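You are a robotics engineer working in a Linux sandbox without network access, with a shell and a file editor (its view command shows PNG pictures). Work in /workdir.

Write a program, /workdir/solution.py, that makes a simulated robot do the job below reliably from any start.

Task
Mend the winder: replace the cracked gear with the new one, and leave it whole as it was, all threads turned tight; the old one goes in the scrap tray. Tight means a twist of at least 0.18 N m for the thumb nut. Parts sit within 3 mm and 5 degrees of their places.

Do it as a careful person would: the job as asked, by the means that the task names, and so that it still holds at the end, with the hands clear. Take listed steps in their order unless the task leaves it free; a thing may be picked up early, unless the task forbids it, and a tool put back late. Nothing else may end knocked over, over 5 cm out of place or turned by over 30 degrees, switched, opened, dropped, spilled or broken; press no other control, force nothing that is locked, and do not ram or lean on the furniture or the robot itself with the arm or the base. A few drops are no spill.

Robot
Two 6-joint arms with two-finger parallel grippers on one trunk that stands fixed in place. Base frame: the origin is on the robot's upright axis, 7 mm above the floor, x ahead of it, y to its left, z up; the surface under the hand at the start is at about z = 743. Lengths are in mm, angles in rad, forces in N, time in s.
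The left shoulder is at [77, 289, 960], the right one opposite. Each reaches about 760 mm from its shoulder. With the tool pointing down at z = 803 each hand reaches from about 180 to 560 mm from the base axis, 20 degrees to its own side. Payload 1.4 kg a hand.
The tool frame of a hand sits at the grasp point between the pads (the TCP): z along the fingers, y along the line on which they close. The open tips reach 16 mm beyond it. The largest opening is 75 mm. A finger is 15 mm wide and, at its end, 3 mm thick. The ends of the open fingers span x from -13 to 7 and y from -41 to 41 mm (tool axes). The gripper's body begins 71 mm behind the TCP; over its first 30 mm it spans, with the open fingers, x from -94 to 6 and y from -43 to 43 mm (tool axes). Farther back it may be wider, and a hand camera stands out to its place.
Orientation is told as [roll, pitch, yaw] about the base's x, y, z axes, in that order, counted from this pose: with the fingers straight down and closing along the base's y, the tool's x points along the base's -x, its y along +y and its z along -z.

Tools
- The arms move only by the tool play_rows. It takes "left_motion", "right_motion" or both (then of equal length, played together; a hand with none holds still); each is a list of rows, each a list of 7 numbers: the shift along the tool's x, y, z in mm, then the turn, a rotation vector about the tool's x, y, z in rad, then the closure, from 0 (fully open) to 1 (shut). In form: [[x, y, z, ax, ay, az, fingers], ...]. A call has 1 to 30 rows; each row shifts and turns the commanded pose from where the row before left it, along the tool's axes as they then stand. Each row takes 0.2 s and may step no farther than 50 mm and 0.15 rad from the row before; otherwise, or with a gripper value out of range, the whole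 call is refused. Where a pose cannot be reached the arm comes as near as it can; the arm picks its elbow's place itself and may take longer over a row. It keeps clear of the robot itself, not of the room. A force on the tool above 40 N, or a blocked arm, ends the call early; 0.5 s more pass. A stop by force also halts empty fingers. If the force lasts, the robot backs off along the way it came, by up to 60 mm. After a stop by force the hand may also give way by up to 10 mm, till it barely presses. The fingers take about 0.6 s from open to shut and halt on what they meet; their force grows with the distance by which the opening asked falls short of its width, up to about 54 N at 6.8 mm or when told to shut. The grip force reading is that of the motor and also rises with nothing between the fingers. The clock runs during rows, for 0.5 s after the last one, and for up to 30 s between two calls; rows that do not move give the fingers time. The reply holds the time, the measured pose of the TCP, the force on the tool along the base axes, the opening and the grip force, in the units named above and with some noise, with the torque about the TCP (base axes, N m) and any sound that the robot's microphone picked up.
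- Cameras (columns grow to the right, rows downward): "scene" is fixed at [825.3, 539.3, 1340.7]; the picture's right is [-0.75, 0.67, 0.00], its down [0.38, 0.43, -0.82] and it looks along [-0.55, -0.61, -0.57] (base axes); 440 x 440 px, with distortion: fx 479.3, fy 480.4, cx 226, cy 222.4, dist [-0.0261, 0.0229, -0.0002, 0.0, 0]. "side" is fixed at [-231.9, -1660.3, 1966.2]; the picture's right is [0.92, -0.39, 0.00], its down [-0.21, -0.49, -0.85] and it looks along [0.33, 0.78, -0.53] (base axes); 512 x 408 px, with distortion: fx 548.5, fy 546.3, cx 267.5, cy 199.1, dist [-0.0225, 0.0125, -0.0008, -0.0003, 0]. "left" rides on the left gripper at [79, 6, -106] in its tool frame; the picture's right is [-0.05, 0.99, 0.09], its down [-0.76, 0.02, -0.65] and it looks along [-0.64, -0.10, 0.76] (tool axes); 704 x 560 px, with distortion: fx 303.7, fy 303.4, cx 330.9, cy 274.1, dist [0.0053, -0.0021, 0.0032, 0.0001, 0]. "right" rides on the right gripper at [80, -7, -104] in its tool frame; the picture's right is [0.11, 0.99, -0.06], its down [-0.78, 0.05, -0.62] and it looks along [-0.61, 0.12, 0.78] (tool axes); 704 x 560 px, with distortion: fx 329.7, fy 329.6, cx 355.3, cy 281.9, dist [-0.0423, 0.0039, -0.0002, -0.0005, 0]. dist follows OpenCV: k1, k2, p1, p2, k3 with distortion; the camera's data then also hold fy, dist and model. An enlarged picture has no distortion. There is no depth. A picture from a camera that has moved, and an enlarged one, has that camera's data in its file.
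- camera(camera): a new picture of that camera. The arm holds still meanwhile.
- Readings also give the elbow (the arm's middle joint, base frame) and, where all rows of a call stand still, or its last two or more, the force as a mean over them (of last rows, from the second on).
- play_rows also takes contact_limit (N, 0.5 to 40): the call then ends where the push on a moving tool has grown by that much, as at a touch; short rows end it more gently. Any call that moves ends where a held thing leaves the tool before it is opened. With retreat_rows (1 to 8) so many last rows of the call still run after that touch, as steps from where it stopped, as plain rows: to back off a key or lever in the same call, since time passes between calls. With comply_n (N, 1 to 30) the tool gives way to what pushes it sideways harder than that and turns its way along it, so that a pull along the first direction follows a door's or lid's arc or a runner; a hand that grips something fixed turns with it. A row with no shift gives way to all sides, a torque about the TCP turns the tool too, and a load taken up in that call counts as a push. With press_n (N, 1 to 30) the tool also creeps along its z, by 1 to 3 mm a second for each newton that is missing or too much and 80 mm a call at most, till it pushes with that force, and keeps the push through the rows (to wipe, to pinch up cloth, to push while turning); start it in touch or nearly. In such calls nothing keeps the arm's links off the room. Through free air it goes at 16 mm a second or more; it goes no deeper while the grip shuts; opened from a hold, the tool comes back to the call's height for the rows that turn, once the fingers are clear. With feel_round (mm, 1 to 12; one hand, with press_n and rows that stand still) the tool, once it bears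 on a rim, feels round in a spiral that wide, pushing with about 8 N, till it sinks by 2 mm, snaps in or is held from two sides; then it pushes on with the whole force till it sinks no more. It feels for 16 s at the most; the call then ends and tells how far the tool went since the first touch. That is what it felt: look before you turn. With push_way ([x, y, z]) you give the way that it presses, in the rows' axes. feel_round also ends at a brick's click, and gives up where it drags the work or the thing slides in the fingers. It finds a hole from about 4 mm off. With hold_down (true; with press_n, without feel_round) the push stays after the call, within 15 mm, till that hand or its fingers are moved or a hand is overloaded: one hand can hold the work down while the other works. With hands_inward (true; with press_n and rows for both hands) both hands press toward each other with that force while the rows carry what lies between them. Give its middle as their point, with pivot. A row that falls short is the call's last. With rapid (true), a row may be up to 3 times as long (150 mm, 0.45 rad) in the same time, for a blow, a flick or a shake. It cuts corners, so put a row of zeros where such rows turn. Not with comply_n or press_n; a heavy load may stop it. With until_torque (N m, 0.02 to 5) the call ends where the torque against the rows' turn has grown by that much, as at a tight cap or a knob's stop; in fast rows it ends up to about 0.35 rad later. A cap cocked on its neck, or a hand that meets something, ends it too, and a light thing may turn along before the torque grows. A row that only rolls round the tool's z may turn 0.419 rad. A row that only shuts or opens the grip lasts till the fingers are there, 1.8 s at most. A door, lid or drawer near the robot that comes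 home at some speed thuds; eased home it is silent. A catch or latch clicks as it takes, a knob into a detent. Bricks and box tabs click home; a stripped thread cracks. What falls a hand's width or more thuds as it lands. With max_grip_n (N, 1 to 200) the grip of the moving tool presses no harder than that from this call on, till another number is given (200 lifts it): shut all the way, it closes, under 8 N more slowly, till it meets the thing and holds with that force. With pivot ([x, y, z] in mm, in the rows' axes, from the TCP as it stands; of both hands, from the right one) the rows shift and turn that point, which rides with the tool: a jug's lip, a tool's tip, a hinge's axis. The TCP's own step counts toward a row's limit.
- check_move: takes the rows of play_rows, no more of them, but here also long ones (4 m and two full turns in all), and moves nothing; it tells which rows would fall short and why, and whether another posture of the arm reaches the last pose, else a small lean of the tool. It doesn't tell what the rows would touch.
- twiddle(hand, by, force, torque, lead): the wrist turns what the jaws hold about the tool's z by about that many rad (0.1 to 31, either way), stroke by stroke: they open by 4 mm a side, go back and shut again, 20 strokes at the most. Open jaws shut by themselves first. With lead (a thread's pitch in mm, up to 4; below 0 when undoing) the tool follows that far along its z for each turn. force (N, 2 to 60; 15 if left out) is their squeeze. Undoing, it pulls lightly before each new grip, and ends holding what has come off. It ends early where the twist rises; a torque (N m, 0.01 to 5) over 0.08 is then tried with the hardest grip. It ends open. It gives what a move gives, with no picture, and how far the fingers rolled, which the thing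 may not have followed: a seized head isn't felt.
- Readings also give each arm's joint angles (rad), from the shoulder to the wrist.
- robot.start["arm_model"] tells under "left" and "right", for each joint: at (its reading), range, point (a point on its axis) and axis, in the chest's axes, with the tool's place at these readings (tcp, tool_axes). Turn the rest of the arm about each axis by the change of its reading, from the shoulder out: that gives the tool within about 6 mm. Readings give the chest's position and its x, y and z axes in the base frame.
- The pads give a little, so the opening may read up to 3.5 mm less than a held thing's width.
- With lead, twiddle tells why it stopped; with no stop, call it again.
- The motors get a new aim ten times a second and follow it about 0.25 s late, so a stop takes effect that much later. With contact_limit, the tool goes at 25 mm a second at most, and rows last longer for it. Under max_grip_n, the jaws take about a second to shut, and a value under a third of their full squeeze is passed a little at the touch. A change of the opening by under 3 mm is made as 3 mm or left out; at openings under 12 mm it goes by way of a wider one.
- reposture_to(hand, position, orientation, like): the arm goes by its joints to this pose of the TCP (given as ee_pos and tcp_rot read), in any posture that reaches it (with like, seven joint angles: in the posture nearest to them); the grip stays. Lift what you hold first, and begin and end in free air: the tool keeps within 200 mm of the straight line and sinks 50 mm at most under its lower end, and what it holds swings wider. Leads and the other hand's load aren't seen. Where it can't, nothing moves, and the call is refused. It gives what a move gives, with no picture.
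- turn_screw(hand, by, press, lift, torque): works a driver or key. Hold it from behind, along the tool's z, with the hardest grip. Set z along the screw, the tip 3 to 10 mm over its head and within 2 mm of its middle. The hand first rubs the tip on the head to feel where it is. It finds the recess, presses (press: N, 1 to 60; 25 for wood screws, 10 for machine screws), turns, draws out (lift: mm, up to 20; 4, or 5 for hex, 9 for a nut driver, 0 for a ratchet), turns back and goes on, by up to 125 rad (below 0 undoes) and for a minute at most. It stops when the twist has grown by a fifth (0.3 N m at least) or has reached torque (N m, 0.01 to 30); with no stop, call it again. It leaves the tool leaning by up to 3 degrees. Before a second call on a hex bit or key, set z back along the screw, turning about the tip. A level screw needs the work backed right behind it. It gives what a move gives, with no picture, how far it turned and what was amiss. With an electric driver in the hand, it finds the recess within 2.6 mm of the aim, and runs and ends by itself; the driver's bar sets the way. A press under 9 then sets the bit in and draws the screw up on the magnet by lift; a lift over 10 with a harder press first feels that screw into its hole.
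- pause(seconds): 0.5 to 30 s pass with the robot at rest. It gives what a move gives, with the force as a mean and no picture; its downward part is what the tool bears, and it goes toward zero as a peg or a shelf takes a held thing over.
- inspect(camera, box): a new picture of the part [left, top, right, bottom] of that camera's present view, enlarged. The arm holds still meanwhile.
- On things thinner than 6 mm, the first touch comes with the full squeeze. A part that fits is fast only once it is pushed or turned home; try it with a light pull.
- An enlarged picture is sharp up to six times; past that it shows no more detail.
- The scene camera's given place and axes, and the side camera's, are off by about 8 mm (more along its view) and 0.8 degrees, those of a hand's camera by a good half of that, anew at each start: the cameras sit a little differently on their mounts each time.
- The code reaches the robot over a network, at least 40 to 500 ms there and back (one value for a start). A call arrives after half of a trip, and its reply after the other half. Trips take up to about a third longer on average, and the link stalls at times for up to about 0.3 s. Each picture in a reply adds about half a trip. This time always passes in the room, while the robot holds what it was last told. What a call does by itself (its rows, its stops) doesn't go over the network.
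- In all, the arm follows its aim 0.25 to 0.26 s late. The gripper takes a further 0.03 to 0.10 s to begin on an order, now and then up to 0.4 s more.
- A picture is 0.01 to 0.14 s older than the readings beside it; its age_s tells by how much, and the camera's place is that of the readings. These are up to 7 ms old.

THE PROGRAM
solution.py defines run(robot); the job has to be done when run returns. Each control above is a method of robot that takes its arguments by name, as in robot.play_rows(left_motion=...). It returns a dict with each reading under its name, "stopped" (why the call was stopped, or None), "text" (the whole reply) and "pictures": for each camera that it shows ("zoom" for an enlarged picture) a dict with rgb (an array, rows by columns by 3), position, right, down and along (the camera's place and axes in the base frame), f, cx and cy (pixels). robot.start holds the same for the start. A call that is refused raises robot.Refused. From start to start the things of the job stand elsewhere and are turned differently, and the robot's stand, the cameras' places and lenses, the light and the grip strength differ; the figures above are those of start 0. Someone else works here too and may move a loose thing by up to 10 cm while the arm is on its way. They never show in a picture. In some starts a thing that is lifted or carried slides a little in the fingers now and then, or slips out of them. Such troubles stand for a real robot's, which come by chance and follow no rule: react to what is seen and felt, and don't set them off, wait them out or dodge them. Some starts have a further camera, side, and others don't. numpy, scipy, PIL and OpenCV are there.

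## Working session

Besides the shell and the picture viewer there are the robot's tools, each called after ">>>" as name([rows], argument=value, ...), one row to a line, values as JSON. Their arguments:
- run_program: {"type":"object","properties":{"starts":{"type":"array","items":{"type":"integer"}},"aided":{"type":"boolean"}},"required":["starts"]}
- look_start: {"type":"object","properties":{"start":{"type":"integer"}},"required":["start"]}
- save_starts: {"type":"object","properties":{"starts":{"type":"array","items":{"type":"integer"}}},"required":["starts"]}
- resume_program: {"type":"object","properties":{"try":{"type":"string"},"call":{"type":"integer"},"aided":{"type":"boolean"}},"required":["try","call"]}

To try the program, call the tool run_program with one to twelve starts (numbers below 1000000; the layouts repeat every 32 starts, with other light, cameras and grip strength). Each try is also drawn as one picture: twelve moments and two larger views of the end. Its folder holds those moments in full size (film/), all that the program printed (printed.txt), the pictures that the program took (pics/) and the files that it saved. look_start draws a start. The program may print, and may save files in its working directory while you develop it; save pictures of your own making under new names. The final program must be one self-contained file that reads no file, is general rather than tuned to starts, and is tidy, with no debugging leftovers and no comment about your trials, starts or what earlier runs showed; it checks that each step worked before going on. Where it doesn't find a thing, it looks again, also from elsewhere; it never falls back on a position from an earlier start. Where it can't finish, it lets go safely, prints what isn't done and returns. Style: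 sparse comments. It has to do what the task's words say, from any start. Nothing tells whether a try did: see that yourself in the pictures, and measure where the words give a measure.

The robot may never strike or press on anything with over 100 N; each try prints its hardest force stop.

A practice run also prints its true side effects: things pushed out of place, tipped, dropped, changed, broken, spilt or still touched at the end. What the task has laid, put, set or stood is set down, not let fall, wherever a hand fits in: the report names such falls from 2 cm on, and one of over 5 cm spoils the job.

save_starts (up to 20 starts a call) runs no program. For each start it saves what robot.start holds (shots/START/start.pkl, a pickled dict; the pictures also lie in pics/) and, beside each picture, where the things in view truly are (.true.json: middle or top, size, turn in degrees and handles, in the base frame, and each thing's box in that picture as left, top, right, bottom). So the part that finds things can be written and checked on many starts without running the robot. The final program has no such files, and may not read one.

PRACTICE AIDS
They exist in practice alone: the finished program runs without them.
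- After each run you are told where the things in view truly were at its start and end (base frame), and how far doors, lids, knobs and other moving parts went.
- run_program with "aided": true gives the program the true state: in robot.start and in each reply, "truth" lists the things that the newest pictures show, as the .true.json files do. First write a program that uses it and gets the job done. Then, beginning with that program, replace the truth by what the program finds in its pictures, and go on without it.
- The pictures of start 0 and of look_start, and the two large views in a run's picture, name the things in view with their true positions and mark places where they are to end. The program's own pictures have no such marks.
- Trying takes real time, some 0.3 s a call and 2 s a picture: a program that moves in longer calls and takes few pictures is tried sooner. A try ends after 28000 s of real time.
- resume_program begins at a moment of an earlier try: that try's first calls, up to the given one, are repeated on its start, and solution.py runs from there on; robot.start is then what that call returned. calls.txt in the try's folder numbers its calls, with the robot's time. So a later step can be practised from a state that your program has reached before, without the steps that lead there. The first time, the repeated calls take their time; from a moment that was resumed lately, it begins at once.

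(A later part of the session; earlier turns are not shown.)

```bash
cd /workdir && cat src/sight.py src/search.py
```

```text
SURE, GOOD, FAIR = 0.62, 0.45, 0.35
TABLE_HEIGHT = 743.0


class Sight:
    """What is known of the things on the bench, kept up to date from the hands' cameras."""

    def __init__(self, robot):
        self.robot = robot
        self.hands = [Hand(robot, side) for side in ("left", "right")]
        self.base = Thing("winder", base_shape(), at())
        self.wheel = Thing("large gear", wheel_shape(), at(WHEEL_X, 0, 20))
        self.old, self.new = (Part(name, gear_shape(), at(GEAR_X, 0, 20), np.pi, 32, 0.2, [(0, 0, 13, 21)], (0, 0, 5, 46), 1.0)
                              for name in ("cracked gear", "new gear"))
        self.new.seated = False
        self.bridge = Part("bridge", bridge_shape(), at(0, 0, 33), 2 * np.pi, 20, 1.9,
                           [(x, 0, 1, 38) for x in sorted(range(-90, 91, 30), key=abs)], steady=1.0)
        self.nut = Part("thumb nut", nut_shape(), at(STUD_X, 0, 41), 0, 8.7, 0.15, [(0, 0, 5, 27)], (0, 0, 14, 27))
        self.crank = Part("crank", crank_shape(), at(WHEEL_X, 0, 42), 2 * np.pi, 11, 0.8,
                          [(0, 0, 2.5, 30), (0, -34, 21, 16)], (0, -34, 28, 16))
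        self.cone = Part("cone", cone_shape(), at(GEAR_X, 0, 42), np.pi, 11, 1.0,
                         [(0, 0, 45, 39), (0, 0, 70, 37)], (0, 0, 50, 39))
        self.tray = Thing("scrap tray", tray_shape(), period=np.pi)
        self.leaflet = Thing("leaflet", leaflet_shape())
        self.parts = [self.old, self.new, self.bridge, self.nut, self.crank, self.cone]
        self.things = [self.base, self.wheel, *self.parts, self.tray, self.leaflet]
        self.ignored = []

    @property
    def table(self):
        return TABLE_HEIGHT if self.base.pose is None else self.base.pose[2, 3]

    def known(self, *but):
        return [t for t in self.things if t.pose is not None and t not in (*but, *self.ignored)]

    def holder(self, thing):
        return next((hand for hand in self.hands if hand.held is thing), None)

    def stands(self, thing):
        return not (thing.seated or thing.askew or self.holder(thing)) and thing.pose[2, 3] < self.table + 10

    def scrapped(self):
        return not self.holder(self.old) and np.all(np.abs(apply(inv(self.tray.pose), self.old.middle)) < (55, 40, 32))

    @contextmanager
    def without(self, *things):
        before, self.ignored = self.ignored, [*self.ignored, *things]
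        try:
            yield
        finally:
            self.ignored = before

    def move_winder(self, T):
        for thing in self.things[::-1]:
            if thing.seated:
                seat = thing.seat if thing.pose is None else inv(self.base.pose) @ thing.pose
                thing.pose = None if T is None else T @ seat

    def hiders(self, hand, *but):
        eye = inv(hand.camera)
        return [(finger_shape(float(hand.reading("width"))), inv(hand.mount)),
                *[(t.shape, eye @ t.pose) for t in self.known(*but) if not t.lost]]

    def in_sight(self, hand, thing):
        T = inv(hand.camera) @ thing.pose
        seen, whole = (len(hand.lens.outline(thing.shape, T, hiders, 3000, border))
                       for hiders, border in ((self.hiders(hand, thing), 5), ((), -9999)))
        return np.linalg.norm(T[:3, 3]) < 450 and seen > 0.7 * whole

    def check_mount(self, hand):
        """Finds where the camera truly sits, from how it sees the fingers."""
        hand.open(38)
        view = hand.picture(apply(hand.pose, (-10, 0, 0)), 45)
        shape, told = finger_shape(float(hand.reading("width"))), inv(hand.told_mount)
        guesses = []
        for z in (-12, -6, 0, 6, 12):
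            T = at(z=z) @ told
            guesses.append(Guess(shape, view.slide([(shape, T)], 90)[1] @ T, [5, 5, 7, 0.004, 0.004, 0.004], told))
            refine(view, guesses[-1:], np.eye(3))
        best = max(guesses, key=lambda g: g.score)
        if best.score < GOOD:
            raise Trouble(f"the {hand.side} camera doesn't show the fingers")
        hand.mount = inv(best.pose)

    def match_winder(self, hand, view, point, doubt):
        """The best fit of the winder near where it is expected: score, shift, its spread, and the parts' fits."""
        eye = inv(hand.camera)
        pivot = apply(eye, point)
        parts = [t for t in self.known() if t.seated]
        hiders = self.hiders(hand, self.leaflet, *parts)
        reach = int(np.clip((5 + 3 * doubt[:3].max()) * view.f / pivot[2], 12, 240))
        twist = min(doubt[3:].max(), 0.05)
        best = None
        for turn in (0, twist, -twist, 2 * twist, -2 * twist):
            start = nudge(np.eye(4), np.r_[0, 0, 0, turn * unit(pivot)], pivot)
            start = view.slide([(t.shape, start @ eye @ t.pose) for t in parts], reach, hiders, 3 + reach // 100)[1] @ start
            guesses = {t: Guess(t.shape, start @ eye @ t.pose, self.seat_slack(t)) for t in parts}
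            shift, spread = refine(view, list(guesses.values()), eye[:3, :3], hiders, 2 * doubt + ([3] * 3 + [0.01] * 3),
                                   pivot, (16, 12, 6, 3) if reach > 60 else (10, 6, 3))
            score = sum(g.score * g.count for g in guesses.values()) / (sum(g.count for g in guesses.values()) + 30)
            if best is None or score > best[0]:
                best = score, shift @ start, spread, guesses
            if score > GOOD + 0.08:
                break
        return best

    def seat_slack(self, thing):
        if thing is self.base:
            return [1e-5] * 6
        return [0.3, 0.3, 4 if thing is self.nut else 0.1, 0.002, 0.002, 0.003 if thing is self.bridge else 0.03]

    def sight_winder(self, hand, view, point):
        score, shift, spread, guesses = self.match_winder(hand, view, point, hand.doubt(point))
        if score < (FAIR if any(t.lost and t.askew for t in self.parts) else GOOD):
            return False
        camera = hand.camera @ inv(shift)
        hand.calibrate(camera @ inv(hand.mount), point, np.hypot(spread, [0.15] * 3 + [0.002] * 3))
        for thing, guess in guesses.items():
            if guess.score > GOOD and guess.count > 60 and thing in (self.wheel, self.old, self.new, self.crank, self.cone):
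                thing.pose = thing.pose @ at(yaw=yaw_of(inv(thing.pose) @ camera @ guess.pose))
        return True

    def scan(self, hand, view, shape, poses, reach, scale=3, hiders=(), keep=4):
        """Slides the shape about each pose, level and by up to reach mm. Returns the poses that match best."""
        camera, found = hand.camera, []
        eye, middle = inv(camera), np.mean([s.low + s.high for s in shape if s.drawn], 0) / 2
        for T in poses:
            p = apply(eye @ T, middle)
            pixels = int(min(reach * view.f / max(p[2], 50), 300))
            if p[2] > 50 and np.all(np.abs(view.project(p) - view.size / 2) < view.size / 2 + pixels):
                score, shift = view.slide([(shape, eye @ T)], pixels, hiders, scale)
                was, ray = camera[:3, :3] @ p, camera[:3, :3] @ apply(shift, p)
                found.append((score, pose(p=ray * was[2] / min(ray[2], -1) - was) @ T))
        best = []
        for _, T in sorted(found, key=lambda f: -f[0]):
            if len(best) < keep and all(np.linalg.norm(gap(T, B) / ([reach / 2] * 3 + [0.2] * 3)) > 1 for B in best):
                best.append(T)
        return best

    def match(self, hand, view, thing, starts, reach, unseen=1.0):
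        """The best fit of one thing within reach, in mm, of any of the given poses: score and pose."""
        eye = inv(hand.camera)
        hiders = self.hiders(hand, self.leaflet, thing)
        view = view.warmth() if thing is self.tray else view
        firm = thing is hand.held and len(starts) == 1
        loose = not firm and (thing.askew or thing is hand.held)
        if firm:
            across = hand.pose[:3, 1] * [1, 1, 0]
            axes, about = rot([0, 0, np.arctan2(-across[0], across[1])]), apply(inv(hand.grip), (0, 0, 10))
            slack = [3, 0.7, 2, 0.1 if thing.askew else 0.02, 0.06, 0.02 if thing is self.bridge else 0.1]
        elif loose:
            axes, about, slack = np.eye(3), thing.centre, [reach] * 3 + [0.25] * 3
        else:
            axes, about, slack = np.eye(3), (0, 0, 0), [*[0.4 if thing.seated else reach] * 2, 2, 0.01, 0.01, 0.2]
        scale, keep, reaches = (5, 16, (24, 16, 10, 6, 3)) if loose and len(starts) > 1 else (3, 4, (12, 6, 3))
        guesses = [Guess(thing.shape, eye @ T, slack, eye @ starts[0] if firm else None, about)
                   for T in [starts[0], *self.scan(hand, view, thing.shape, starts, reach, scale, hiders * (len(starts) < 99), keep)]]
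        for guess in guesses:
            refine(view, [guess], eye[:3, :3] @ axes, hiders, reaches=reaches)
        scores = [np.sqrt(g.score * g.weakest(unseen)) * g.count / (g.count + 10) for g in guesses]
        if thing.askew and thing is not hand.held:
            scores = [s * self.credible(hand, thing, g.pose) for s, g in zip(scores, guesses)]
        return max(scores), hand.camera @ guesses[np.argmax(scores)].pose

    def credible(self, hand, thing, T):
        """Rules out a fit that lies in the table or the winder's plate, or that shows the bridge's top edge on."""
        x, y, z = apply(inv(self.base.pose) @ hand.camera @ T, thing.points).T
        sunk = np.max(18 * ((np.abs(x) < 110) & (np.abs(y) < 58)) - z)
        return sunk < 9 and (thing is not self.bridge or unit(inv(T)[:3, 3])[2] > 0.3)

    def look(self, hand, thing, point=None, radius=None, reach=8):
        """Takes a close picture and updates the hand and the thing from it. Tells whether the thing was seen."""
        point = thing.middle if point is None else point
        near = np.all(np.abs(apply(inv(self.base.pose), point)[:2]) < (125, 70))
        view = hand.picture(point, radius or max(thing.radius + reach + 2, 70 if near else 40))
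        if thing is self.base:
            return self.sight_winder(hand, view, point)
        if near and not (self.sight_winder(hand, view, point) or self.sight_winder(hand, hand.picture(), point)):
            raise Mishap("the winder isn't where it was", self.base)
        if thing is hand.held:
            thing.pose = hand.pose @ hand.grip
        score, T = self.match(hand, view, thing, [thing.pose], reach)
        seen = score > (GOOD if thing.large else FAIR)
        if seen and not thing.seated:
            thing.pose = T
            if thing is hand.held:
                hand.grip = inv(hand.pose) @ T
        elif seen and thing is self.nut:
            thing.pose = thing.pose @ at(z=gap(T, thing.pose)[2])
        return seen


def grid(xs, ys):
    return [at(x, y) for x in xs for y in ys]


def spun(poses, step, span=2 * np.pi):
    return [T @ at(yaw=a) for T in poses for a in np.linspace(0, span, int(np.ceil(span / step)), endpoint=False)]


def attitudes(count=130):
    return [at(yaw=2.4 * k) @ pose(rot([0, np.arccos(1 - (2 * k + 1) / count), 0])) for k in range(count)]


def ground(view, P):
    """Log colours at these points of the camera's frame, and which of them are in sight."""
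    uv = view.project(P).astype(np.float32)
    free = cv2.remap(view.free, uv[..., 0], uv[..., 1], cv2.INTER_LINEAR)
    return np.log(view.colours(uv) + 20), (free > 0.99) & (P[..., 2] > 50)


def clutter(view, eye, table):
    """Which cells of the table are in sight, and on which something seems to lie."""
    colours, seen = ground(view, apply(eye, Terrain.points(table)))
    contrast = cv2.morphologyEx(colours, cv2.MORPH_GRADIENT, np.ones((3, 3))).max(2)
    return seen, cv2.morphologyEx((seen & (contrast > 0.16)).astype(np.uint8), cv2.MORPH_CLOSE, np.ones((9, 9))) > 0


class Search(Planner):
    """Finds the winder, the free table, and things that aren't where they were."""

    def stand_over(self, hand, point, height=200, back=130, turn=0.0, reach=500):
        self.use(hand)
        x, y, _ = point - hand.chain.foot
        swing = np.arctan2(y, x)
        p = apply(at(*hand.chain.foot[:2], point[2] + height, swing), (np.clip(np.hypot(x, y) - back, 210, reach), 0, 0))
        self.travel(hand, tool(p, swing + turn, 0.05), True)

    def get_sight(self, hand, point, radius):
        P = apply(inv(hand.camera), point + np.c_[circle(radius, n=8), np.zeros(8)])
        if np.any(np.abs(P[:, :2]) > P[:, 2:] * (1.0, 0.8)) or P[:, 2].mean() > 380:
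            height = max(150, 1.9 * radius)
            self.stand_over(hand, point, height, height - 120)

    def lookouts(self, *points):
        for stand in ((150, 20, 0), (190, 120, 0.7), (190, 120, -0.7), (170, -50, 0)):
            for rank in range(2):
                for point in points:
                    hands = [h for h in self.hands if h.held] or self.hands
                    for hand in sorted(hands, key=lambda h: np.linalg.norm(point - h.chain.foot))[rank:rank + 1]:
                        if rank == 0 or np.linalg.norm((point - hand.chain.foot)[:2]) < 600:
                            self.stand_over(hand, point, *stand)
                            yield hand

    def spot_winder(self, hand):
        view, was = hand.picture(), self.base.pose
        view.blank(self.hiders(hand, *[t for t in self.things if t is not hand.held]))
        places = [at(z=self.table) @ T for T in grid(range(280, 660, 110), range(-390, 400, 130))]
        for T in self.scan(hand, view, winder_sketch(), spun(places, 0.14), 75, 2, keep=8):
            self.move_winder(T)
            score, shift, *_ = self.match_winder(hand, view, self.base.middle, np.r_[[20] * 3, [0.05] * 3])
            T = hand.camera @ shift @ inv(hand.camera) @ T
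            if was is None:
                T = nudge(T, np.r_[0, 0, 0, np.cross(T[:3, 2], (0, 0, 1))], apply(hand.pose, hand.chain.wrist))
            self.move_winder(at(*T[:2, 3], (T if was is None else was)[2, 3], yaw_of(T)))
            if score > FAIR and self.look(hand, self.base):
                return True
        self.move_winder(was)
        return False

    def square_up(self, hand, gear):
        """Of the turns that look alike at the teeth, takes the one that fits the gear's square."""
        view, eye = hand.picture(gear.middle, 36), inv(hand.camera)
        guesses = [Guess(gear.shape[2:], eye @ gear.pose @ at(yaw=k * np.pi / 7), [0.5, 0.5, 0.5, 0.005, 0.005, 0.005],
                         about=(0, 0, 28)) for k in range(-3, 4)]
        for guess in guesses:
            refine(view, [guess], eye[:3, :3], self.hiders(hand, gear), reaches=(8, 4))
        scores = [g.score for g in guesses]
        log("square", np.array(scores))
        if max(scores) > GOOD:
            gear.pose = gear.pose @ at(yaw=(np.argmax(scores) - 3) * np.pi / 7)

    def spot_in_hand(self, hand):
        """Finds a part that has slid far in the fingers."""
        thing, pad = hand.held, apply(hand.pose, (0, 0, 10))
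        view = hand.picture(thing.middle - (0, 0, 10), thing.radius + 35)
        slid = [nudge(at(z=-down) @ thing.pose, np.r_[0, 0, 0, turn * hand.pose[:3, 1]], pad)
                for down in np.arange(0, thing.high[2] / 2, 7) for turn in np.arange(-6, 7) * 0.12]
        score, T = self.match(hand, view, thing, slid, 15, 0.3)
        log("IN HAND", score, gap(T, thing.pose) * DEG)
        if score > FAIR:
            thing.pose, hand.grip = T, inv(hand.pose) @ T

    def ways_to_lie(self, thing, place):
        """Groups of poses that the thing may have about this place."""
        span = {self.old: np.pi / 7, self.new: np.pi / 7, self.nut: 0.1}.get(thing, thing.period)
        wide = (-45, 0, 45) if thing.large else (0,)
        on_winder = thing.askew and np.all(np.abs(apply(inv(self.base.pose), place)[:2]) < (170, 120))
        places = [at(*place[:2], self.table) @ T for T in grid(wide, wide)]
        yield spun([at(z=z) @ T for T in places for z in ((0, 20, 40) if on_winder else (0,))], 0.14, span)
        if thing is self.bridge:
            groups = [[R @ pose(rot([roll, 0, 0])) for R in spun([at()], 0.14)] for roll in (-1, -0.5, 0.5, 1, np.pi / 2)]
        else:
            groups = [spun(attitudes(), 0.35, 0.1 if thing is self.cone else span)]
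        for turns in groups * thing.askew:
            yield [at(z=z) @ T @ R @ at(*-thing.centre) for T in places for z in (18, 42)[:1 + on_winder] for R in turns]

    def best_match(self, hand, view, thing, groups, reach, unseen):
        return max((self.match(hand, view, thing, starts, reach, unseen) for starts in groups), key=lambda fit: fit[0])

    def recognise(self, hand, thing, place):
        self.get_sight(hand, place, 0)
        view, was = hand.picture(place, thing.radius + 55), thing.pose
        view.blank(self.hiders(hand, thing, *[t for t in self.things if thing.askew and (t.seated or t is self.tray)]))
        score, T = self.best_match(hand, view, thing, self.ways_to_lie(thing, place), 35 if thing.large else 65, 0.3)
        if score > FAIR:
            thing.pose = T
            self.get_sight(hand, thing.middle, thing.radius)
            view = hand.picture(thing.middle, thing.radius + 25)
            # The bridge looks much the same end for end, and shifted along itself.
            likes = spun([T @ at(x) for x in range(-56, 57, 28)], np.pi) if thing is self.bridge else [T]
            score, thing.pose = self.best_match(hand, view, thing, [[T] for T in likes], 25, 0.0)
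            yellowed = view.warmth().colours(view.project(apply(inv(hand.camera), [[thing.middle]]))).mean() > 170
            twin = thing in (self.old, self.new) and yellowed != (thing is self.old)
            log("recognise", thing.name, round(score, 2), yellowed, rel_str(self, thing))
            if score > (SURE if thing.large or not self.in_sight(hand, thing) else GOOD) and not twin:
                self.size_up(hand, thing)
                return True
        thing.pose = was
        return False

    def size_up(self, hand, thing):
        """Notes how a thing lies that has just been found."""
        if thing.askew and tilt_of(thing.pose) < 0.15 and abs(thing.pose[2, 3] - self.table) < 8:
            self.level(hand, thing)
        thing.fallen = bool(thing.askew and tilt_of(thing.pose) > (0.6 if thing.neck else 0.1))
        if thing is self.new and not thing.askew:
            self.square_up(hand, thing)

    def level(self, hand, thing):
        """Takes the thing as standing flat on the table, if that fits the picture."""
        found, eye = thing.pose, hand.camera[:3, 3]
        ray = found[:3, 3] - eye
        thing.pose, thing.askew = at(*eye + ray * (self.table - eye[2]) / ray[2], yaw_of(found)), False
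        if thing is self.bridge and tilt_of(found) > 0.04 or not self.look(hand, thing):
            thing.pose, thing.askew = found, True

    def sweep(self, hand, thing, view):
        """Takes a close look at what lies unexplained on the table, the nearest first."""
        near = (self.base if thing.pose is None else thing).middle
        view = copy(view)
        view.blank(self.hiders(hand, thing))
        spots = Terrain.points(self.table)[clutter(view, inv(hand.camera), self.table)[1] & self.top]
        reach = np.min([np.linalg.norm((spots - h.chain.foot)[:, :2], axis=1) for h in self.hands], 0)
        spots = spots[(np.linalg.norm(spots - near, axis=1) < 420) & (reach < 700)]
        for _ in range(5):
            close = []
            while len(spots) and np.sum(close) < thing.radius * 2.5:
                spots = np.delete(spots, np.flatnonzero(close), 0)
                first = spots[np.argsort(np.linalg.norm(spots - near, axis=1))[:1]]
                close = np.linalg.norm(spots - first, axis=1) < min(2 * thing.radius, 130)
            if not len(spots):
                break
            if self.recognise(hand, thing, spots[close].mean(0)):
                return True
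            spots = spots[~close]
        return False

    def rummage(self, hand, thing):
        """Looks below where a part was last, then on the table, then on the winder and in the tray."""
        nooks = [*apply(self.base.pose, [(-80, 0, 0), (0, 0, 0), (80, 0, 0), (-60, 85, 0), (60, 85, 0)]), self.tray.pose[:3, 3]]
        nooks.sort(key=lambda p: np.linalg.norm(p - thing.middle))
        return (self.recognise(hand, thing, np.r_[thing.middle[:2], self.table + 10]) or self.sweep(hand, thing, hand.picture())
                or any(self.recognise(hand, thing, place) for place in nooks))

    def find(self, thing):
        sides = apply(self.base.pose, [(230, 30, 0), (-230, 30, 0)])
        for k, hand in enumerate(self.lookouts(*(sides if thing.pose is None else [np.r_[thing.middle[:2], self.table]]))):
            thing.askew |= k > 1 and thing in self.parts and thing.pose is not None
            if thing is self.base:
                found = self.look(hand, thing) or self.spot_winder(hand)
            elif thing.askew:
                self.look(hand, self.base)
                found = self.rummage(hand, thing)
            else:
                self.look(hand, self.base)
                found = thing.pose is not None and self.look(hand, thing, reach=20) or self.sweep(hand, thing, hand.picture())
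            if found:
                thing.lost = False
                return
        raise Trouble(f"the {thing.name} can't be found")

    def take_stock(self, *points):
        """Makes sure that nobody has moved the loose things round these points."""
        for thing in filter(self.stands, [self.tray, *self.parts]):
            if np.linalg.norm((points - thing.middle)[:, :2], axis=1).min() < 150 + thing.radius:
                was, hands = thing.pose, sorted(self.hands, key=lambda h: np.linalg.norm(h.pose[:3, 3] - thing.middle))
                eyes = chain((h for h in hands if self.in_sight(h, thing)), islice(self.lookouts(thing.middle), 1))
                seen = any(self.look(hand, thing, reach=20) for hand in eyes)
                thing.pose = was
                if not seen:
                    raise Mishap(f"the {thing.name} isn't where it was", thing)

    def overview(self, hand):
        """Adds a whole picture to what is known of the table and of the leaflet that stands on it."""
        view, bench = hand.picture(), self.base.pose
        view.blank(self.hiders(hand, self.leaflet))
        self.overviews.append((view, inv(hand.camera)))
        starts = [bench @ T @ at(yaw=a) for T in grid((-100, 0, 100), (100, 180, 260)) for a in np.linspace(-0.5, 0.5, 17)]
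        card = Thing("card", self.leaflet.shape[:1])
        for T in self.scan(hand, view, card.shape, starts, 65, keep=3):
            self.sheets.append(self.match(hand, view, card, [T], 12, 0.5))
        votes = [s + sum(t ** 3 for t, B in self.sheets if np.linalg.norm(gap(A, B)[:2]) < 20) for s, A in self.sheets]
        if max(votes, default=0) > GOOD:
            T = self.sheets[np.argmax(votes)][1]
            self.leaflet.pose = at(*T[:2, 3], self.table, yaw_of(T))
        self.map_table()
        return view

    def table_edge(self):
        """The line nearest to the winder along which the colour steps in all overviews, as a frame."""
        y, x = np.mgrid[-60:-330:-2, -400:401:8]
        frames = [self.base.pose @ at(yaw=a) for a in np.arange(-0.6, 0.6, 0.009)]
        votes = 0
        for view, eye in self.overviews:
            lines = []
            for T in frames:
                colours, seen = ground(view, apply(eye @ T, np.dstack([x, y, 0 * x])))
                seen = seen[4:] & seen[:-4]
                steps = np.clip(colours[4:] - colours[:-4], -0.12, 0.12) * seen[..., None]
                lines.append(np.linalg.norm(steps.sum(1), axis=1) / (seen.sum(1) + 25))
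            votes = votes + cv2.dilate(np.array(lines), np.ones((3, 3)))
        first = np.argmax(votes.max(0) >= 0.75 * votes.max())
        votes[:, first + 4:] = 0
        turn, row = np.unravel_index(votes.argmax(), votes.shape)
        return frames[turn] @ at(y=y[row + 2, 0])

    def map_table(self):
        cells = Terrain.points(self.table)
        self.top = apply(inv(self.table_edge()), cells)[..., 1] > 8
        bare = np.zeros_like(self.top)
        for view, eye in self.overviews:
            seen, busy = clutter(view, eye, self.table)
            bare |= cv2.erode((seen & ~busy).astype(np.uint8), np.ones((5, 5))) > 0
        labels = cv2.connectedComponents((bare & self.top).astype(np.uint8), connectivity=4)[1]
        beside = np.all(np.abs(apply(inv(self.base.pose), cells)[..., :2]) < (150, 90), 2)
        self.bare = np.isin(labels, labels[beside & (labels > 0)])

    def survey(self):
        for hand in self.hands:
            self.check_mount(hand)
            hand.open(3)
        if not any(self.spot_winder(hand) for hand in chain(self.hands, self.first_lookouts())):
            raise Trouble("the winder can't be found")
        for hand in self.hands:
            if self.look(hand, self.base):
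                self.overview(hand)
        for hand, side in zip(self.hands, (-1, 1)):
            self.stand_over(hand, apply(self.base.pose, (side * 170, 20, 0)), back=90, reach=440)
            hand.feel_friction()
            self.look(hand, self.base)
            view = self.overview(hand)
            for thing in (self.tray, self.new):
                thing.lost = thing.pose is None and not self.sweep(hand, thing, view)

    def first_lookouts(self):
        for ahead, turn in ((60, 0.5), (0, -1.0), (50, 0.5)):
            for hand in self.hands:
                self.travel(hand, nudge(hand.pose, np.array([ahead, 0, 0, 0, 0, turn])))
                yield hand
```

```bash
cd /workdir && cat src/view.py src/plan.py
```

```text
class View:
    """One picture, free of distortion. Poses given to it are in the camera's frame."""

    def __init__(self, pic):
        rgb = np.ascontiguousarray(pic["rgb"], dtype=np.uint8)
        self.f, self.c = float(pic["f"]), np.array([pic["cx"], pic["cy"]], float)
        if pic.get("dist") is not None:
            K = np.array([[self.f, 0, self.c[0]], [0, pic["fy"], self.c[1]], [0, 0, 1]])
            plain = K.copy()
            plain[1, 1] = self.f
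            maps = cv2.initUndistortRectifyMap(K, np.array(pic["dist"], float), None, plain, rgb.shape[1::-1], cv2.CV_32F)
            rgb = cv2.remap(rgb, *maps, cv2.INTER_LINEAR, borderMode=cv2.BORDER_REPLICATE)
        self.rgb = rgb
        self.size = np.array(rgb.shape[1::-1])
        self.smooth = cv2.GaussianBlur(rgb.astype(np.float32), (0, 0), 0.9)
        axes = np.array([pic["right"], pic["down"], pic["along"]], float).T
        self.pose = pose(rot(rotvec(axes)), pic["position"])
        self.maps, self.free = {}, np.ones(rgb.shape[:2], np.float32)

    def warmth(self):
        """The same view with wood bright and all that is grey or white dark, whatever the shading."""
        twin, (red, _, blue) = copy(self), np.moveaxis(self.smooth, 2, 0)
        twin.smooth, twin.maps = np.dstack([80 + 300 * (red - blue) / (red + blue + 20)] * 3), {}
        return twin

    def project(self, P):
        return self.f * P[..., :2] / np.maximum(P[..., 2:], 1.0) + self.c

    def colours(self, uv):
        uv = np.asarray(uv, np.float32)
        return cv2.remap(self.smooth, uv[..., 0], uv[..., 1], cv2.INTER_LINEAR, borderMode=cv2.BORDER_REPLICATE)

    def blank(self, items):
        """Leaves what these shapes cover out of all searches."""
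        free = np.ones_like(self.free)
        for P in [apply(T, solid.edges[:, 0]) for shape, T in items for solid in shape if len(solid.faces)]:
            if P[:, 2].min() > 10:
                cv2.fillConvexPoly(free, cv2.convexHull(self.project(P).astype(np.int32)), 0)
        self.maps, self.free = {}, self.free * cv2.erode(free, np.ones((9, 9)))

    def outline(self, shape, T, others=(), count=500, border=3):
        """Points on the visible edges of a shape: place, direction, outward side and contrast's sign."""
        eye = inv(T)[:3, 3]
        drawn = [s for s in shape if s.drawn]
        E = np.concatenate([s.edges for s in drawn])
        facing = np.einsum("ijk,ik->ij", E[:, 2:], eye - E[:, 0]) > 0
        rim = facing[:, 0] != facing[:, 1]
        tone = np.concatenate([np.full(len(s.edges), s.tone) for s in drawn]) * rim
        sharp = np.concatenate([s.sharp for s in drawn])
        ends = apply(T, E[:, :2])
        index = np.flatnonzero((rim | sharp & facing.any(1)) & (ends[..., 2].min(1) > 15))
        if not len(index):
            return np.zeros((0, 12))
        uv = self.project(ends[index])
        length = np.minimum(np.linalg.norm(uv[:, 1] - uv[:, 0], axis=1), 4000)
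        total = np.cumsum(length)
        s = np.arange(1.0, total[-1], max(2.0, total[-1] / (12 * count)))
        k = np.searchsorted(total, s)
        part, k = 1 - (total[k] - s) / length[k], index[k]
        P = E[k, 0] + part[:, None] * (E[k, 1] - E[k, 0])
        rows = np.c_[P, unit(E[k, 1] - E[k, 0]), unit(E[k, 2] + E[k, 3]), tone[k], k, part]
        uv = self.project(apply(T, P))
        rows = rows[np.all((uv > border) & (uv < self.size - 1 - border), 1)]
        rows = rows[np.unique(np.linspace(0, len(rows) - 1, min(len(rows), 2 * count)).astype(int))]
        for solids, S in [*others, (shape, T)]:
            D = inv(S) @ T
            origin, Q = apply(D, eye), apply(D, rows[:, :3])
            seen = np.ones(len(rows), bool)
            for solid in solids:
                seen[seen] = ~solid.hides(origin, Q[seen])
            rows = rows[seen]
        return rows

    def normals(self, rows, T):
        P = apply(T, rows[:, :3])
        uv = self.project(P)
        t = unit(self.project(P + 0.1 * rows[:, 3:6] @ T[:3, :3].T) - uv)
        n = np.c_[-t[:, 1], t[:, 0]]
        out = self.project(P + 0.1 * rows[:, 6:9] @ T[:3, :3].T) - uv
        return uv, n * np.where(np.sum(n * out, 1) < 0, -1, 1)[:, None]

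    def crossings(self, uv, n, tone, reach):
        """The strongest picture edges along each normal: offsets in pixels and weights."""
        s = np.arange(-reach - 2, reach + 3)
        t = np.c_[n[:, 1], -n[:, 0]]
        lines = [self.colours((uv + d * t)[:, None] + s[None, :, None] * n[:, None]) for d in (-2, 0, 2)]
        line = sum(lines) / 3
        slope = (line[:, 2:] - line[:, :-2]) / 2
        g = np.linalg.norm(slope, axis=2)
        askew = np.linalg.norm(lines[2] - lines[0], axis=2)[:, 2:-2] / 4
        a, b, c = g[:, :-2], g[:, 1:-1], g[:, 2:]
        peak = (b >= a) & (b > c) & (b > 1.8 * askew)
        offset = s[2:-2] + 0.5 * (a - c) / np.minimum(a - 2 * b + c, -1e-6) * peak
        faint = 1.5 + 0.02 * line[:, 2:-2].mean(2)
        weight = peak * b ** 2 / (b ** 2 + faint ** 2) * (b > 0.5 * faint)
        weight *= np.where(tone[:, None] * slope[:, 1:-1].sum(2) > 0, 0.2, 1)
        best = np.argsort(-weight, 1)[:, :5]
        return np.take_along_axis(offset, best, 1), np.take_along_axis(weight, best, 1)

    def edge_maps(self, scale):
        """Nearness to picture edges, for twelve directions, at a coarser scale."""
        if scale not in self.maps:
            small = cv2.resize(self.smooth, None, fx=1 / scale, fy=1 / scale, interpolation=cv2.INTER_AREA)
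            gx, gy = cv2.Scharr(small, -1, 1, 0) / 32, cv2.Scharr(small, -1, 0, 1) / 32
            xx, yy, xy = (gx * gx).sum(2), (gy * gy).sum(2), (gx * gy).sum(2)
            angle, g = 0.5 * np.arctan2(2 * xy, xx - yy), np.hypot(xx - yy, 2 * xy)
            strength = g / (g + (2.5 + 0.03 * small.mean(2)) ** 2 + 0.5 * cv2.dilate(g, np.ones((3, 3))))
            strength *= cv2.resize(self.free, g.shape[::-1])
            maps = []
            for k in range(12):
                m = cv2.GaussianBlur(1.5 * strength * np.cos(angle - k * np.pi / 12) ** 12, (0, 0), 0.8)
                maps.append((m - 0.7 * cv2.blur(m, (11, 11))).astype(np.float32))
            self.maps[scale] = np.array(maps)
        return self.maps[scale]

    def slide(self, items, reach, hiders=(), scale=3, count=120):
        """Best match of shapes shifted together by up to reach pixels: its score and the shift in space."""
        found = []
        for shape, T in items:
            rows = self.outline(shape, T, [*hiders, *[o for o in items if o[0] is not shape]], count, -reach // 2)
            found.append(np.column_stack([*self.normals(rows, T), apply(T, rows[:, :3])]))
        found = np.concatenate(found)
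        if len(found) < 12:
            return 0.0, np.eye(4)
        maps = self.edge_maps(scale)
        bins = np.round(np.arctan2(found[:, 3], found[:, 2]) * 12 / np.pi).astype(int) % 12
        r = int(np.ceil(reach / scale))
        votes = np.zeros((2 * r + 1, 2 * r + 1), np.float32)
        for k, (u, v) in zip(bins, np.round((found[:, :2] + 0.5) / scale - 0.5).astype(int) - r):
            patch = maps[k, max(v, 0):max(v + 2 * r + 1, 0), max(u, 0):max(u + 2 * r + 1, 0)]
            votes[max(-v, 0):, max(-u, 0):][:patch.shape[0], :patch.shape[1]] += patch
        votes *= 1 - 0.15 * np.add.outer(*[np.linspace(-1, 1, 2 * r + 1) ** 2] * 2)
        v, u = np.unravel_index(votes.argmax(), votes.shape)
        a = found[:, 4:].mean(0)
        b = np.r_[(self.project(a) + scale * np.array([u - r, v - r]) - self.c) / self.f, 1]
        return float(votes.max() / (len(found) + 20)), pose(p=b * a[2] - a)


class Guess:
    """A shape's pose in the camera's frame, to be refined. Slack is its spread about the prior."""

    def __init__(self, shape, T, slack, prior=None, about=(0, 0, 0)):
        self.shape, self.pose, self.slack = shape, T, np.array(slack, float)
        self.prior = T if prior is None else prior
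        self.about = pose(p=about)
        self.score, self.count, self.sides = 0.0, 0, np.zeros((2, 8))

    def rate(self, hits, uv, normal):
        outward = normal * np.sign(np.sum(normal * (uv - uv.mean(0)), 1, keepdims=True))
        facing = np.maximum(outward @ circle(1, n=8).T, 0) ** 2
        self.score, self.sides = float(hits.mean()), np.array([hits @ facing, facing.sum(0)])

    def weakest(self, unseen):
        """The score of the side that fits worst; a side out of sight counts as given."""
        return float(np.min((self.sides[0] + 3 * unseen * self.score) / (self.sides[1] + 3)))

    def offset(self):
        return gap(self.pose @ self.about, self.prior @ self.about)


def refine(view, guesses, axes, hiders=(), sway=(1e-5,) * 6, pivot=np.zeros(3), reaches=(12, 6, 3), count=200):
    """Fits the guesses to the picture's edges. Slacks count along the given axes; sway is the slack of
    them all together, about the pivot. Returns how they moved together, and how surely."""
    n = 6 * len(guesses)
    turn = np.kron(np.eye(2), axes)
    stiff = block_diag(*[turn @ np.diag(1 / np.square(s)) @ turn.T for s in [*[g.slack for g in guesses], sway]])
    scene = np.eye(4)
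    for reach in reaches:
        found = []
        for i, g in enumerate(guesses):
            rows = view.outline(g.shape, g.pose, [*hiders, *[(o.shape, o.pose) for o in guesses if o is not g]], count)
            g.score, g.count, g.sides = 0.0, len(rows), np.zeros((2, 8))
            if len(rows) > 3:
                uv, normal = view.normals(rows, g.pose)
                found.append((i, g, rows, uv, normal, *view.crossings(uv, normal, rows[:, 9], reach)))
        for width in np.geomspace(reach / 2, reach / 4, 5):
            H = stiff.copy()
            b = -stiff @ np.concatenate([g.offset() for g in guesses] + [gap(scene @ pose(p=pivot), pose(p=pivot))])
            for i, g, rows, uv, normal, offset, weight in found:
                Q = apply(g.pose, rows[:, :3])
                r = offset - np.sum((view.project(Q) - uv) * normal, 1)[:, None]
                w = weight ** 2 * np.exp(-0.5 * (r / width) ** 2)
                w /= (w.sum(1, keepdims=True) + 0.2) * (3 * width) ** 2
                d = view.f / Q[:, 2:] * np.c_[normal, -np.sum(normal * Q[:, :2], 1) / Q[:, 2]]
                J = np.c_[d, np.cross(Q - (g.pose @ g.about)[:3, 3], d), d, np.cross(Q - pivot, d)]
                k = np.r_[6 * i:6 * i + 6, n:n + 6]
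                H[np.ix_(k, k)] += J.T @ (J * w.sum(1)[:, None])
                b[k] += J.T @ (w * r).sum(1)
                g.rate((weight * np.exp(-0.5 * (r / 1.3) ** 2)).max(1), uv, normal)
            step = np.linalg.solve(H, b)
            shift = nudge(np.eye(4), step[n:], pivot)
            scene = shift @ scene
            for g, own in zip(guesses, step[:n].reshape(-1, 6)):
                g.pose, g.prior = shift @ nudge(g.pose, own, (g.pose @ g.about)[:3, 3]), shift @ g.prior
    return scene, np.sqrt(np.diag(turn.T @ np.linalg.inv(H)[n:, n:] @ turn))


SIGHT_LINES = np.concatenate([np.linspace((80, 0, -105), (20, y, -20), 30) for y in (-12, 0, 12)])
Plan = namedtuple("Plan", "cost hand grasp jaws goal")
Stroke = namedtuple("Stroke", "hand grasp low high")


def grasp_on(handle, yaw, lean):
    G = tool((0, 0, 0), yaw, lean)
    pad, tips = apply(G, (-min(8 * abs(lean), 2.5), 0, 11)), apply(G, [(-7.2, 0, 16), (5.1, 0, 16)])
    return at(handle.x - pad[0], handle.y - pad[1], handle.z - tips[:, 2].min()) @ G


def edge_grasps(bar, spare):
    """Grasps on a bar that has rolled: by its sides, by two opposite edges, or by its faces."""
    for k, handle in enumerate(bar.handles):
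        for roll in (*np.arange(-3, 4) / 4, np.pi / 2, -np.pi / 2):
            rise = bar.high[1] * abs(np.sin(roll))
            edges = Handle(0, 0, -max(3, 1 + rise) if abs(roll) < 1 else 8, (bar.high - bar.low)[1:] @ np.abs(rot([roll, 0, 0])[1, 1:]))
            for yaw in (0, np.pi):
                for lean in np.arange(-2, 4) * 0.25:
                    G = pose(rot([roll, 0, 0]), bar.centre + (handle.x, 0, 0)) @ grasp_on(edges, yaw, lean)
                    if (tilt := tilt_of(bar.pose @ G @ pose(DOWN))) < 0.9:
                        yield k / 2 + tilt ** 2 + np.sin(2 * roll) ** 2, G, edges.jaws(spare)


def grasps_on(thing, cramped):
    """All grasps, each with its cost and the jaws' widths. The awkward ones serve only to get out of a tight place."""
    spare = 12 if cramped else 24
    if thing.askew and not thing.neck:
        return edge_grasps(thing, spare)
    if thing.fallen:
        x, y, _ = thing.pose[:3, 2]
        grasps = [inv(thing.pose) @ tool(apply(thing.pose, thing.neck[:3]), np.arctan2(y, x) + flip, lean) @ at(z=-10)
                  for flip in (0, np.pi) for lean in np.arange(-4, 6) * 0.15]
        return [(tilt_of(G @ pose(DOWN)) + 2 * abs(roll), nudge(G, np.r_[[0] * 5, roll], np.r_[thing.neck[:3]]), thing.neck.jaws(spare))
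                for G in grasps for roll in (0, -0.35, 0.35)[:1 + 2 * cramped]]
    yaws = np.arange(24) * np.pi / 12 if thing.neck else (0, np.pi)
    leans = [*np.arange(-5, 6) * 0.15, 0.82, 0.88] if cramped else np.arange(-1, 6) * 0.15
    return [(k + 2 * (lean - 0.25) ** 2, grasp_on(handle, yaw, lean), handle.jaws(spare))
            for k, handle in enumerate(thing.handles if cramped else thing.handles[:1 if thing.neck else 3])
            for yaw in yaws for lean in leans]


def room_for(opening):
    return np.r_[hand_points(opening), SIGHT_LINES]


def strain(hand, T, rise, least=0.08):
    """How awkward a tool pose is for the arm; infinite if it can't rise that far from there."""
    cost = 0.0
    for z in (rise, 0):
        q = hand.joints(at(z=z) @ T, 1)
        room = hand.chain.room(q)
        if room < least:
            return np.inf
        cost += 0.015 / room + 0.06 * q[5] ** 2 + 0.15 * q[4] ** 2
    ahead = clearance(hand.chain.forward(q))
    return cost + 2 / ahead + sum(alike(T, B) for B in hand.balked) if ahead > 80 * least else np.inf


def alike(A, B):
    return np.linalg.norm(gap(A, B) / ([28] * 3 + [0.29] * 3)) < 1


def varied(plans, count=5):
    """The first few plans for each hand whose grasps differ."""
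    kept = []
    for plan in plans:
        grasps = [p.grasp for p in kept if p.hand is plan.hand]
        if len(grasps) < count and not any(alike(plan.grasp, G) for G in grasps):
            kept.append(plan)
    return kept


class Planner(Sight):
    """Chooses hands, grasps, places and ways."""

    def __init__(self, robot):
        super().__init__(robot)
        self.overviews, self.sheets, self.top, self.bare = [], [], None, None

    def options(self, thing, T, choices=None, cramped=False):
        """The ways to hold the thing at this pose, the easiest first."""
        if choices is None:
            own = Terrain([thing], -np.inf, 2)
            choices = [Plan(cost, hand, G, jaws, T) for cost, G, jaws in grasps_on(thing, cramped)
                       if own.depth(apply(thing.pose @ G, hand_points(jaws.opening))) < 0 for hand in self.hands]
        held = bool(self.holder(thing))
        others = Terrain(self.known(thing), self.table, 2 if cramped else 6)
        rise = 20 if cramped else max(thing.high[2] - thing.handles[0].z, thing.depth) + 15
        sunk = max(3 * thing.askew, self.table - thing.bottom(T)) + 3 * held
        found = []
        for cost, hand, grasp, jaws, _ in choices:
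            cost += strain(hand, T @ grasp, rise, 0.04 if held or cramped else 0.08)
            if cost < np.inf and others.depth(apply(T @ grasp, room_for(jaws.opening))) < 1 + sunk:
                found.append(Plan(cost, hand, grasp, jaws, T))
        return sorted(found, key=lambda p: p.cost)

    def holds(self, thing, cramped=False):
        hand = self.holder(thing)
        return [Plan(0, hand, inv(hand.grip), thing.jaws, thing.pose)] if hand else self.options(thing, thing.pose, None, cramped)

    def direct(self, thing, goals, choices, cramped=False):
        return min((p for goal in goals for p in self.options(thing, goal, choices, cramped)), key=lambda p: p.cost, default=None)

    def next_leg(self, thing, goals):
        """A plan to one of the goals, or else to a place on the table from which there is one; and which of the two."""
        stops = self.spots(thing, (thing.pose[:3, 3] + goals[0][:3, 3]) / 2)
        for cramped, stops in zip((False, True), tee(stops)):
            if plan := self.direct(thing, goals, self.holds(thing, cramped), cramped):
                return plan, True
            for stop in stops:
                if self.direct(thing, goals, self.options(thing, stop.goal, None, cramped), cramped):
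                    return stop, False
        return None, False

    def tray_spots(self):
        """Poses for a gear in the tray: in its middle, or toward the arm where the tray stands far off."""
        way = min((apply(inv(self.tray.pose), hand.chain.foot)[:2] for hand in self.hands), key=np.linalg.norm)
        x, y = np.clip(unit(way) * max(0, np.linalg.norm(way) - 600), (-27, -13), (27, 13))
        return [self.tray.pose @ at(x, y, TRAY_FLOOR, k * np.pi / 4) for k in range(8)]

    def seats(self, thing):
        """The poses in which the thing fits the winder as its gears now stand."""
        wheel, gear = (yaw_of(inv(self.base.pose) @ t.pose) * t.seated for t in (self.wheel, self.new))
        spin = {self.new: wrap(-wheel * 40 / 14, np.pi / 7), self.crank: wrap(wheel, np.pi / 2), self.cone: wrap(gear, np.pi / 2)}
        turns = np.arange(0, 2 * np.pi - 0.01, thing.period or np.pi / 3)
        return [self.base.pose @ thing.seat @ at(yaw=turn + spin.get(thing, 0)) for turn in turns]

    def span(self, hand, grasp, terrain):
        """The widest turn that the hand can make on the thumb nut with this grasp."""
        seat, turns, P = self.base.pose @ self.nut.seat, np.arange(-16, 17) * 0.1, hand_points(46)
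        x, y, _ = -apply(inv(seat), hand.chain.foot)
        grasp = at(yaw=np.arctan2(y, x) - yaw_of(grasp @ pose(DOWN))) @ grasp
        poses = [seat @ at(yaw=turn) @ grasp for turn in turns]
        free = [strain(hand, T, 38) < np.inf and terrain.depth(apply(T, P)) < 0 for T in poses]
        runs = list(accumulate(free, lambda run, ok: (run + 1) * ok))
        last = int(np.argmax(runs))
        return Stroke(hand, grasp, turns[last] - 0.1 * (runs[last] - 1), turns[last])

    def stroke(self):
        terrain = Terrain(self.known(self.nut), self.table, 4)
        held = [(hand, inv(hand.grip)) for hand in self.hands if hand.held is self.nut]
        grasps = held or [(hand, grasp_on(self.nut.handles[0], 0, 0.1 * k)) for hand in self.hands for k in range(7)]
        best = max((self.span(*g, terrain) for g in grasps), key=lambda s: s.high - s.low - 1.2 * tilt_of(s.grasp @ pose(DOWN)))
        if best.high - best.low < (0 if held else 0.3):
            raise Trouble("no hand can turn the thumb nut")
        return best

    def reserved(self, thing):
        """Points that the hands and the bridge will need once this thing is out of the way."""
        with self.without(thing, *[t for t in self.parts if t.seated]):
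            hand, grasp, low, high = self.stroke()
            tools = [self.base.pose @ self.nut.seat @ at(yaw=turn) @ grasp for turn in np.arange(low, high, 0.2)]
            for other in self.parts:
                holds = [] if other is thing else self.holds(other) or self.holds(other, True)
                plan = self.direct(other, self.seats(other), holds)
                tools += [plan.goal @ plan.grasp, other.pose @ plan.grasp] if plan else [p.goal @ p.grasp for p in holds[:1]]
        P = [apply(T, room_for(60)) for T in tools]
        if self.bridge.seated and self.old.seated and thing is not self.bridge:
            with self.without(thing, *[t for t in self.parts if t.seated]):
                for plan in islice(self.spots(self.bridge), 1):
                    P += [apply(plan.goal @ plan.grasp, hand_points(60)), apply(plan.goal, self.bridge.points)]
        return np.concatenate(P)

    def spots(self, thing, near=None, stance=np.eye(4)):
        """Plans to put the thing on the table in this stance, the better ones first."""
        stance = at(z=-thing.bottom(stance)) @ stance
        for cramped, margin in ((False, 6), (True, 6), (True, 2)):
            choices = varied(p for p in self.holds(thing, cramped)
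                             if apply(stance @ p.grasp, hand_points(p.jaws.opening))[:, 2].min() > -4)
            terrain = Terrain(self.known(thing), self.table - 4, 2 * margin - 1)
            for batch in self.rank_spots(thing, choices, near, stance, margin) if choices else ():
                plans = [p._replace(cost=p.cost + strain(p.hand, p.goal @ p.grasp, 60)) for p in batch
                         if terrain.depth(apply(p.goal @ p.grasp, room_for(p.jaws.opening))) < 0]
                yield from sorted([p for p in plans if p.cost < np.inf], key=lambda p: p.cost)[:1]

    def rank_spots(self, thing, choices, near, stance, margin):
        """Batches of rough plans for places where the thing fits, ever sparser as they get worse."""
        bare = self.bare & (Terrain(self.known(thing), self.table, 0).grid < self.table + 1)
        needed, spare = self.reserved(thing), np.ones_like(bare)
        spare[tuple(Terrain.cells(needed[needed[:, 2] < self.table + thing.high[2] + 10]).T[::-1])] = False
        bare, spare, inland = (2 * cv2.distanceTransform(m.astype(np.uint8), cv2.DIST_L2, 3).clip(0, 500)
                               for m in (bare, spare, self.top))
        places = apply(self.base.pose, [(x, y, 0) for x in range(-400, 401, 12) for y in range(-220, 130, 6)])
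        remote = np.linalg.norm((places - (thing.middle if near is None else near))[:, :2], axis=1) / 500
        remote += np.maximum(TRUNK + 165 - places[:, 0], 90 - inland[tuple(Terrain.cells(places).T[::-1])]).clip(0) / 200
        stances, costs = [at(yaw=yaw_of(self.base.pose) + k * np.pi / 24) @ stance for k in range(48)], []
        for T in stances:
            u, v = np.moveaxis(Terrain.cells(places[:, None, :2] + thinned(apply(T, thing.points)[:, :2], 8)), 2, 0)
            room, clear = bare[v, u].min(1), spare[v, u].min(1)
            swing = abs(yaw_of(T @ inv(thing.pose))) * thing.large
            cost = remote + swing / 4 + 7 / (room + 2) + 5 / (clear + 3) + 2 * (clear < 13)
            for own, hand, grasp, *_ in choices:
                x, y, _ = (places + apply(T @ grasp, hand.chain.wrist) - hand.chain.foot).T
                spin, far = wrap(yaw_of(T @ grasp @ pose(DOWN)) - np.arctan2(y, x)), np.hypot(x, y)
                # A part that stays lying has to lie across the arm, where the wrist can tip it.
                across = (tilt_of(T) <= thing.steady) | (np.abs(x * T[0, 2] + y * T[1, 2]) < 0.2 * far)
                fits = across & (room > margin) & (np.abs(spin) < 2.3) & (places[:, 0] + clearance(T @ grasp) > -25)
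                costs.append(np.where(fits, cost + own + 0.06 * spin ** 2 + (far / 500 - 0.66) ** 2, np.inf))
        costs = np.reshape(costs, (len(stances), len(choices), len(places)))
        order = np.argsort(costs, None)[:np.isfinite(costs).sum()]
        ranks = np.unique(np.geomspace(100, 100 + costs.size, 4000).astype(int)) - 100
        for batch in np.array_split(order[ranks[ranks < len(order)]], 20):
            yield [choices[j]._replace(cost=costs[i, j, k], goal=at(*places[k]) @ stances[i])
                   for i, j, k in zip(*np.unravel_index(batch, costs.shape))]

    def travel(self, hand, goal, high=False):
        """Takes the hand and its load over all that is in the way, to just above the goal."""
        terrain = Terrain(self.known(hand.held), self.table + (90 if high and not hand.held else 10), 16)
        P = np.r_[hand_points(round(float(hand.reading("width")))), hand_points(round(75 * (1 - hand.closure))), hand_points(0)]
        if hand.held:
            P = np.r_[P, apply(hand.grip, hand.held.points)]

        def lifted(T):
            for _ in range(20):
                T = at(x=max(0, -clearance(hand.chain.forward(hand.joints(T, 1))))) @ T
                T = at(z=max(0, terrain.depth(apply(T, P)) + 12)) @ T
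                q = hand.joints(T, 2)
                if hand.chain.room(q) > 0.04:
                    return T
                T = nudge(T, np.r_[0, 0, 0, rot([0, 0, q[0]]) @ (0, -0.05, 0)])
            raise Trouble(f"the {hand.side} arm can't reach far enough")

        start, end = lifted(hand.pose), lifted(goal)
        if gap(start, hand.pose)[2] > 10 or hand.adrift:
            hand.glide(start, 8, learn=not hand.adrift)
        if hand.adrift:
            hand.regain_aim()
        a, b = hand.joints(start), hand.joints(end)
        if np.abs(b - a).max() < 0.01:
            return
        n = int(np.max(np.abs(b - a) / (0.055, 0.06, 0.08, 0.1, 0.1, 0.11))) + 2
        across = [hand.model(q, hand.errors) for q in np.linspace(a, b, n + 1)]
        tops = maximum_filter1d([T[2, 3] + terrain.depth(apply(T, P)) + 17 for T in across], 3)
        across = [lifted(at(z=max(0, z - T[2, 3])) @ T) for z, T in zip(tops, across)]
        if not hand.follow(line(hand.pose, across[0], 12) + across + line(across[-1], end, 12)):
            hand.balked.append(goal)
            raise Mishap(f"the {hand.side} arm was stopped on its way")

    def rest(self, hand):
        side = np.sign(hand.chain.foot[1])
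        goal = tool((255, 380 * side, self.table + 200), 0.35 * side, 0.1)
        if np.linalg.norm(gap(goal, hand.pose)[:3]) > 40:
            self.travel(hand, goal, True)

    def use(self, hand):
        for other in self.hands:
            if other is not hand:
                self.rest(other)
```

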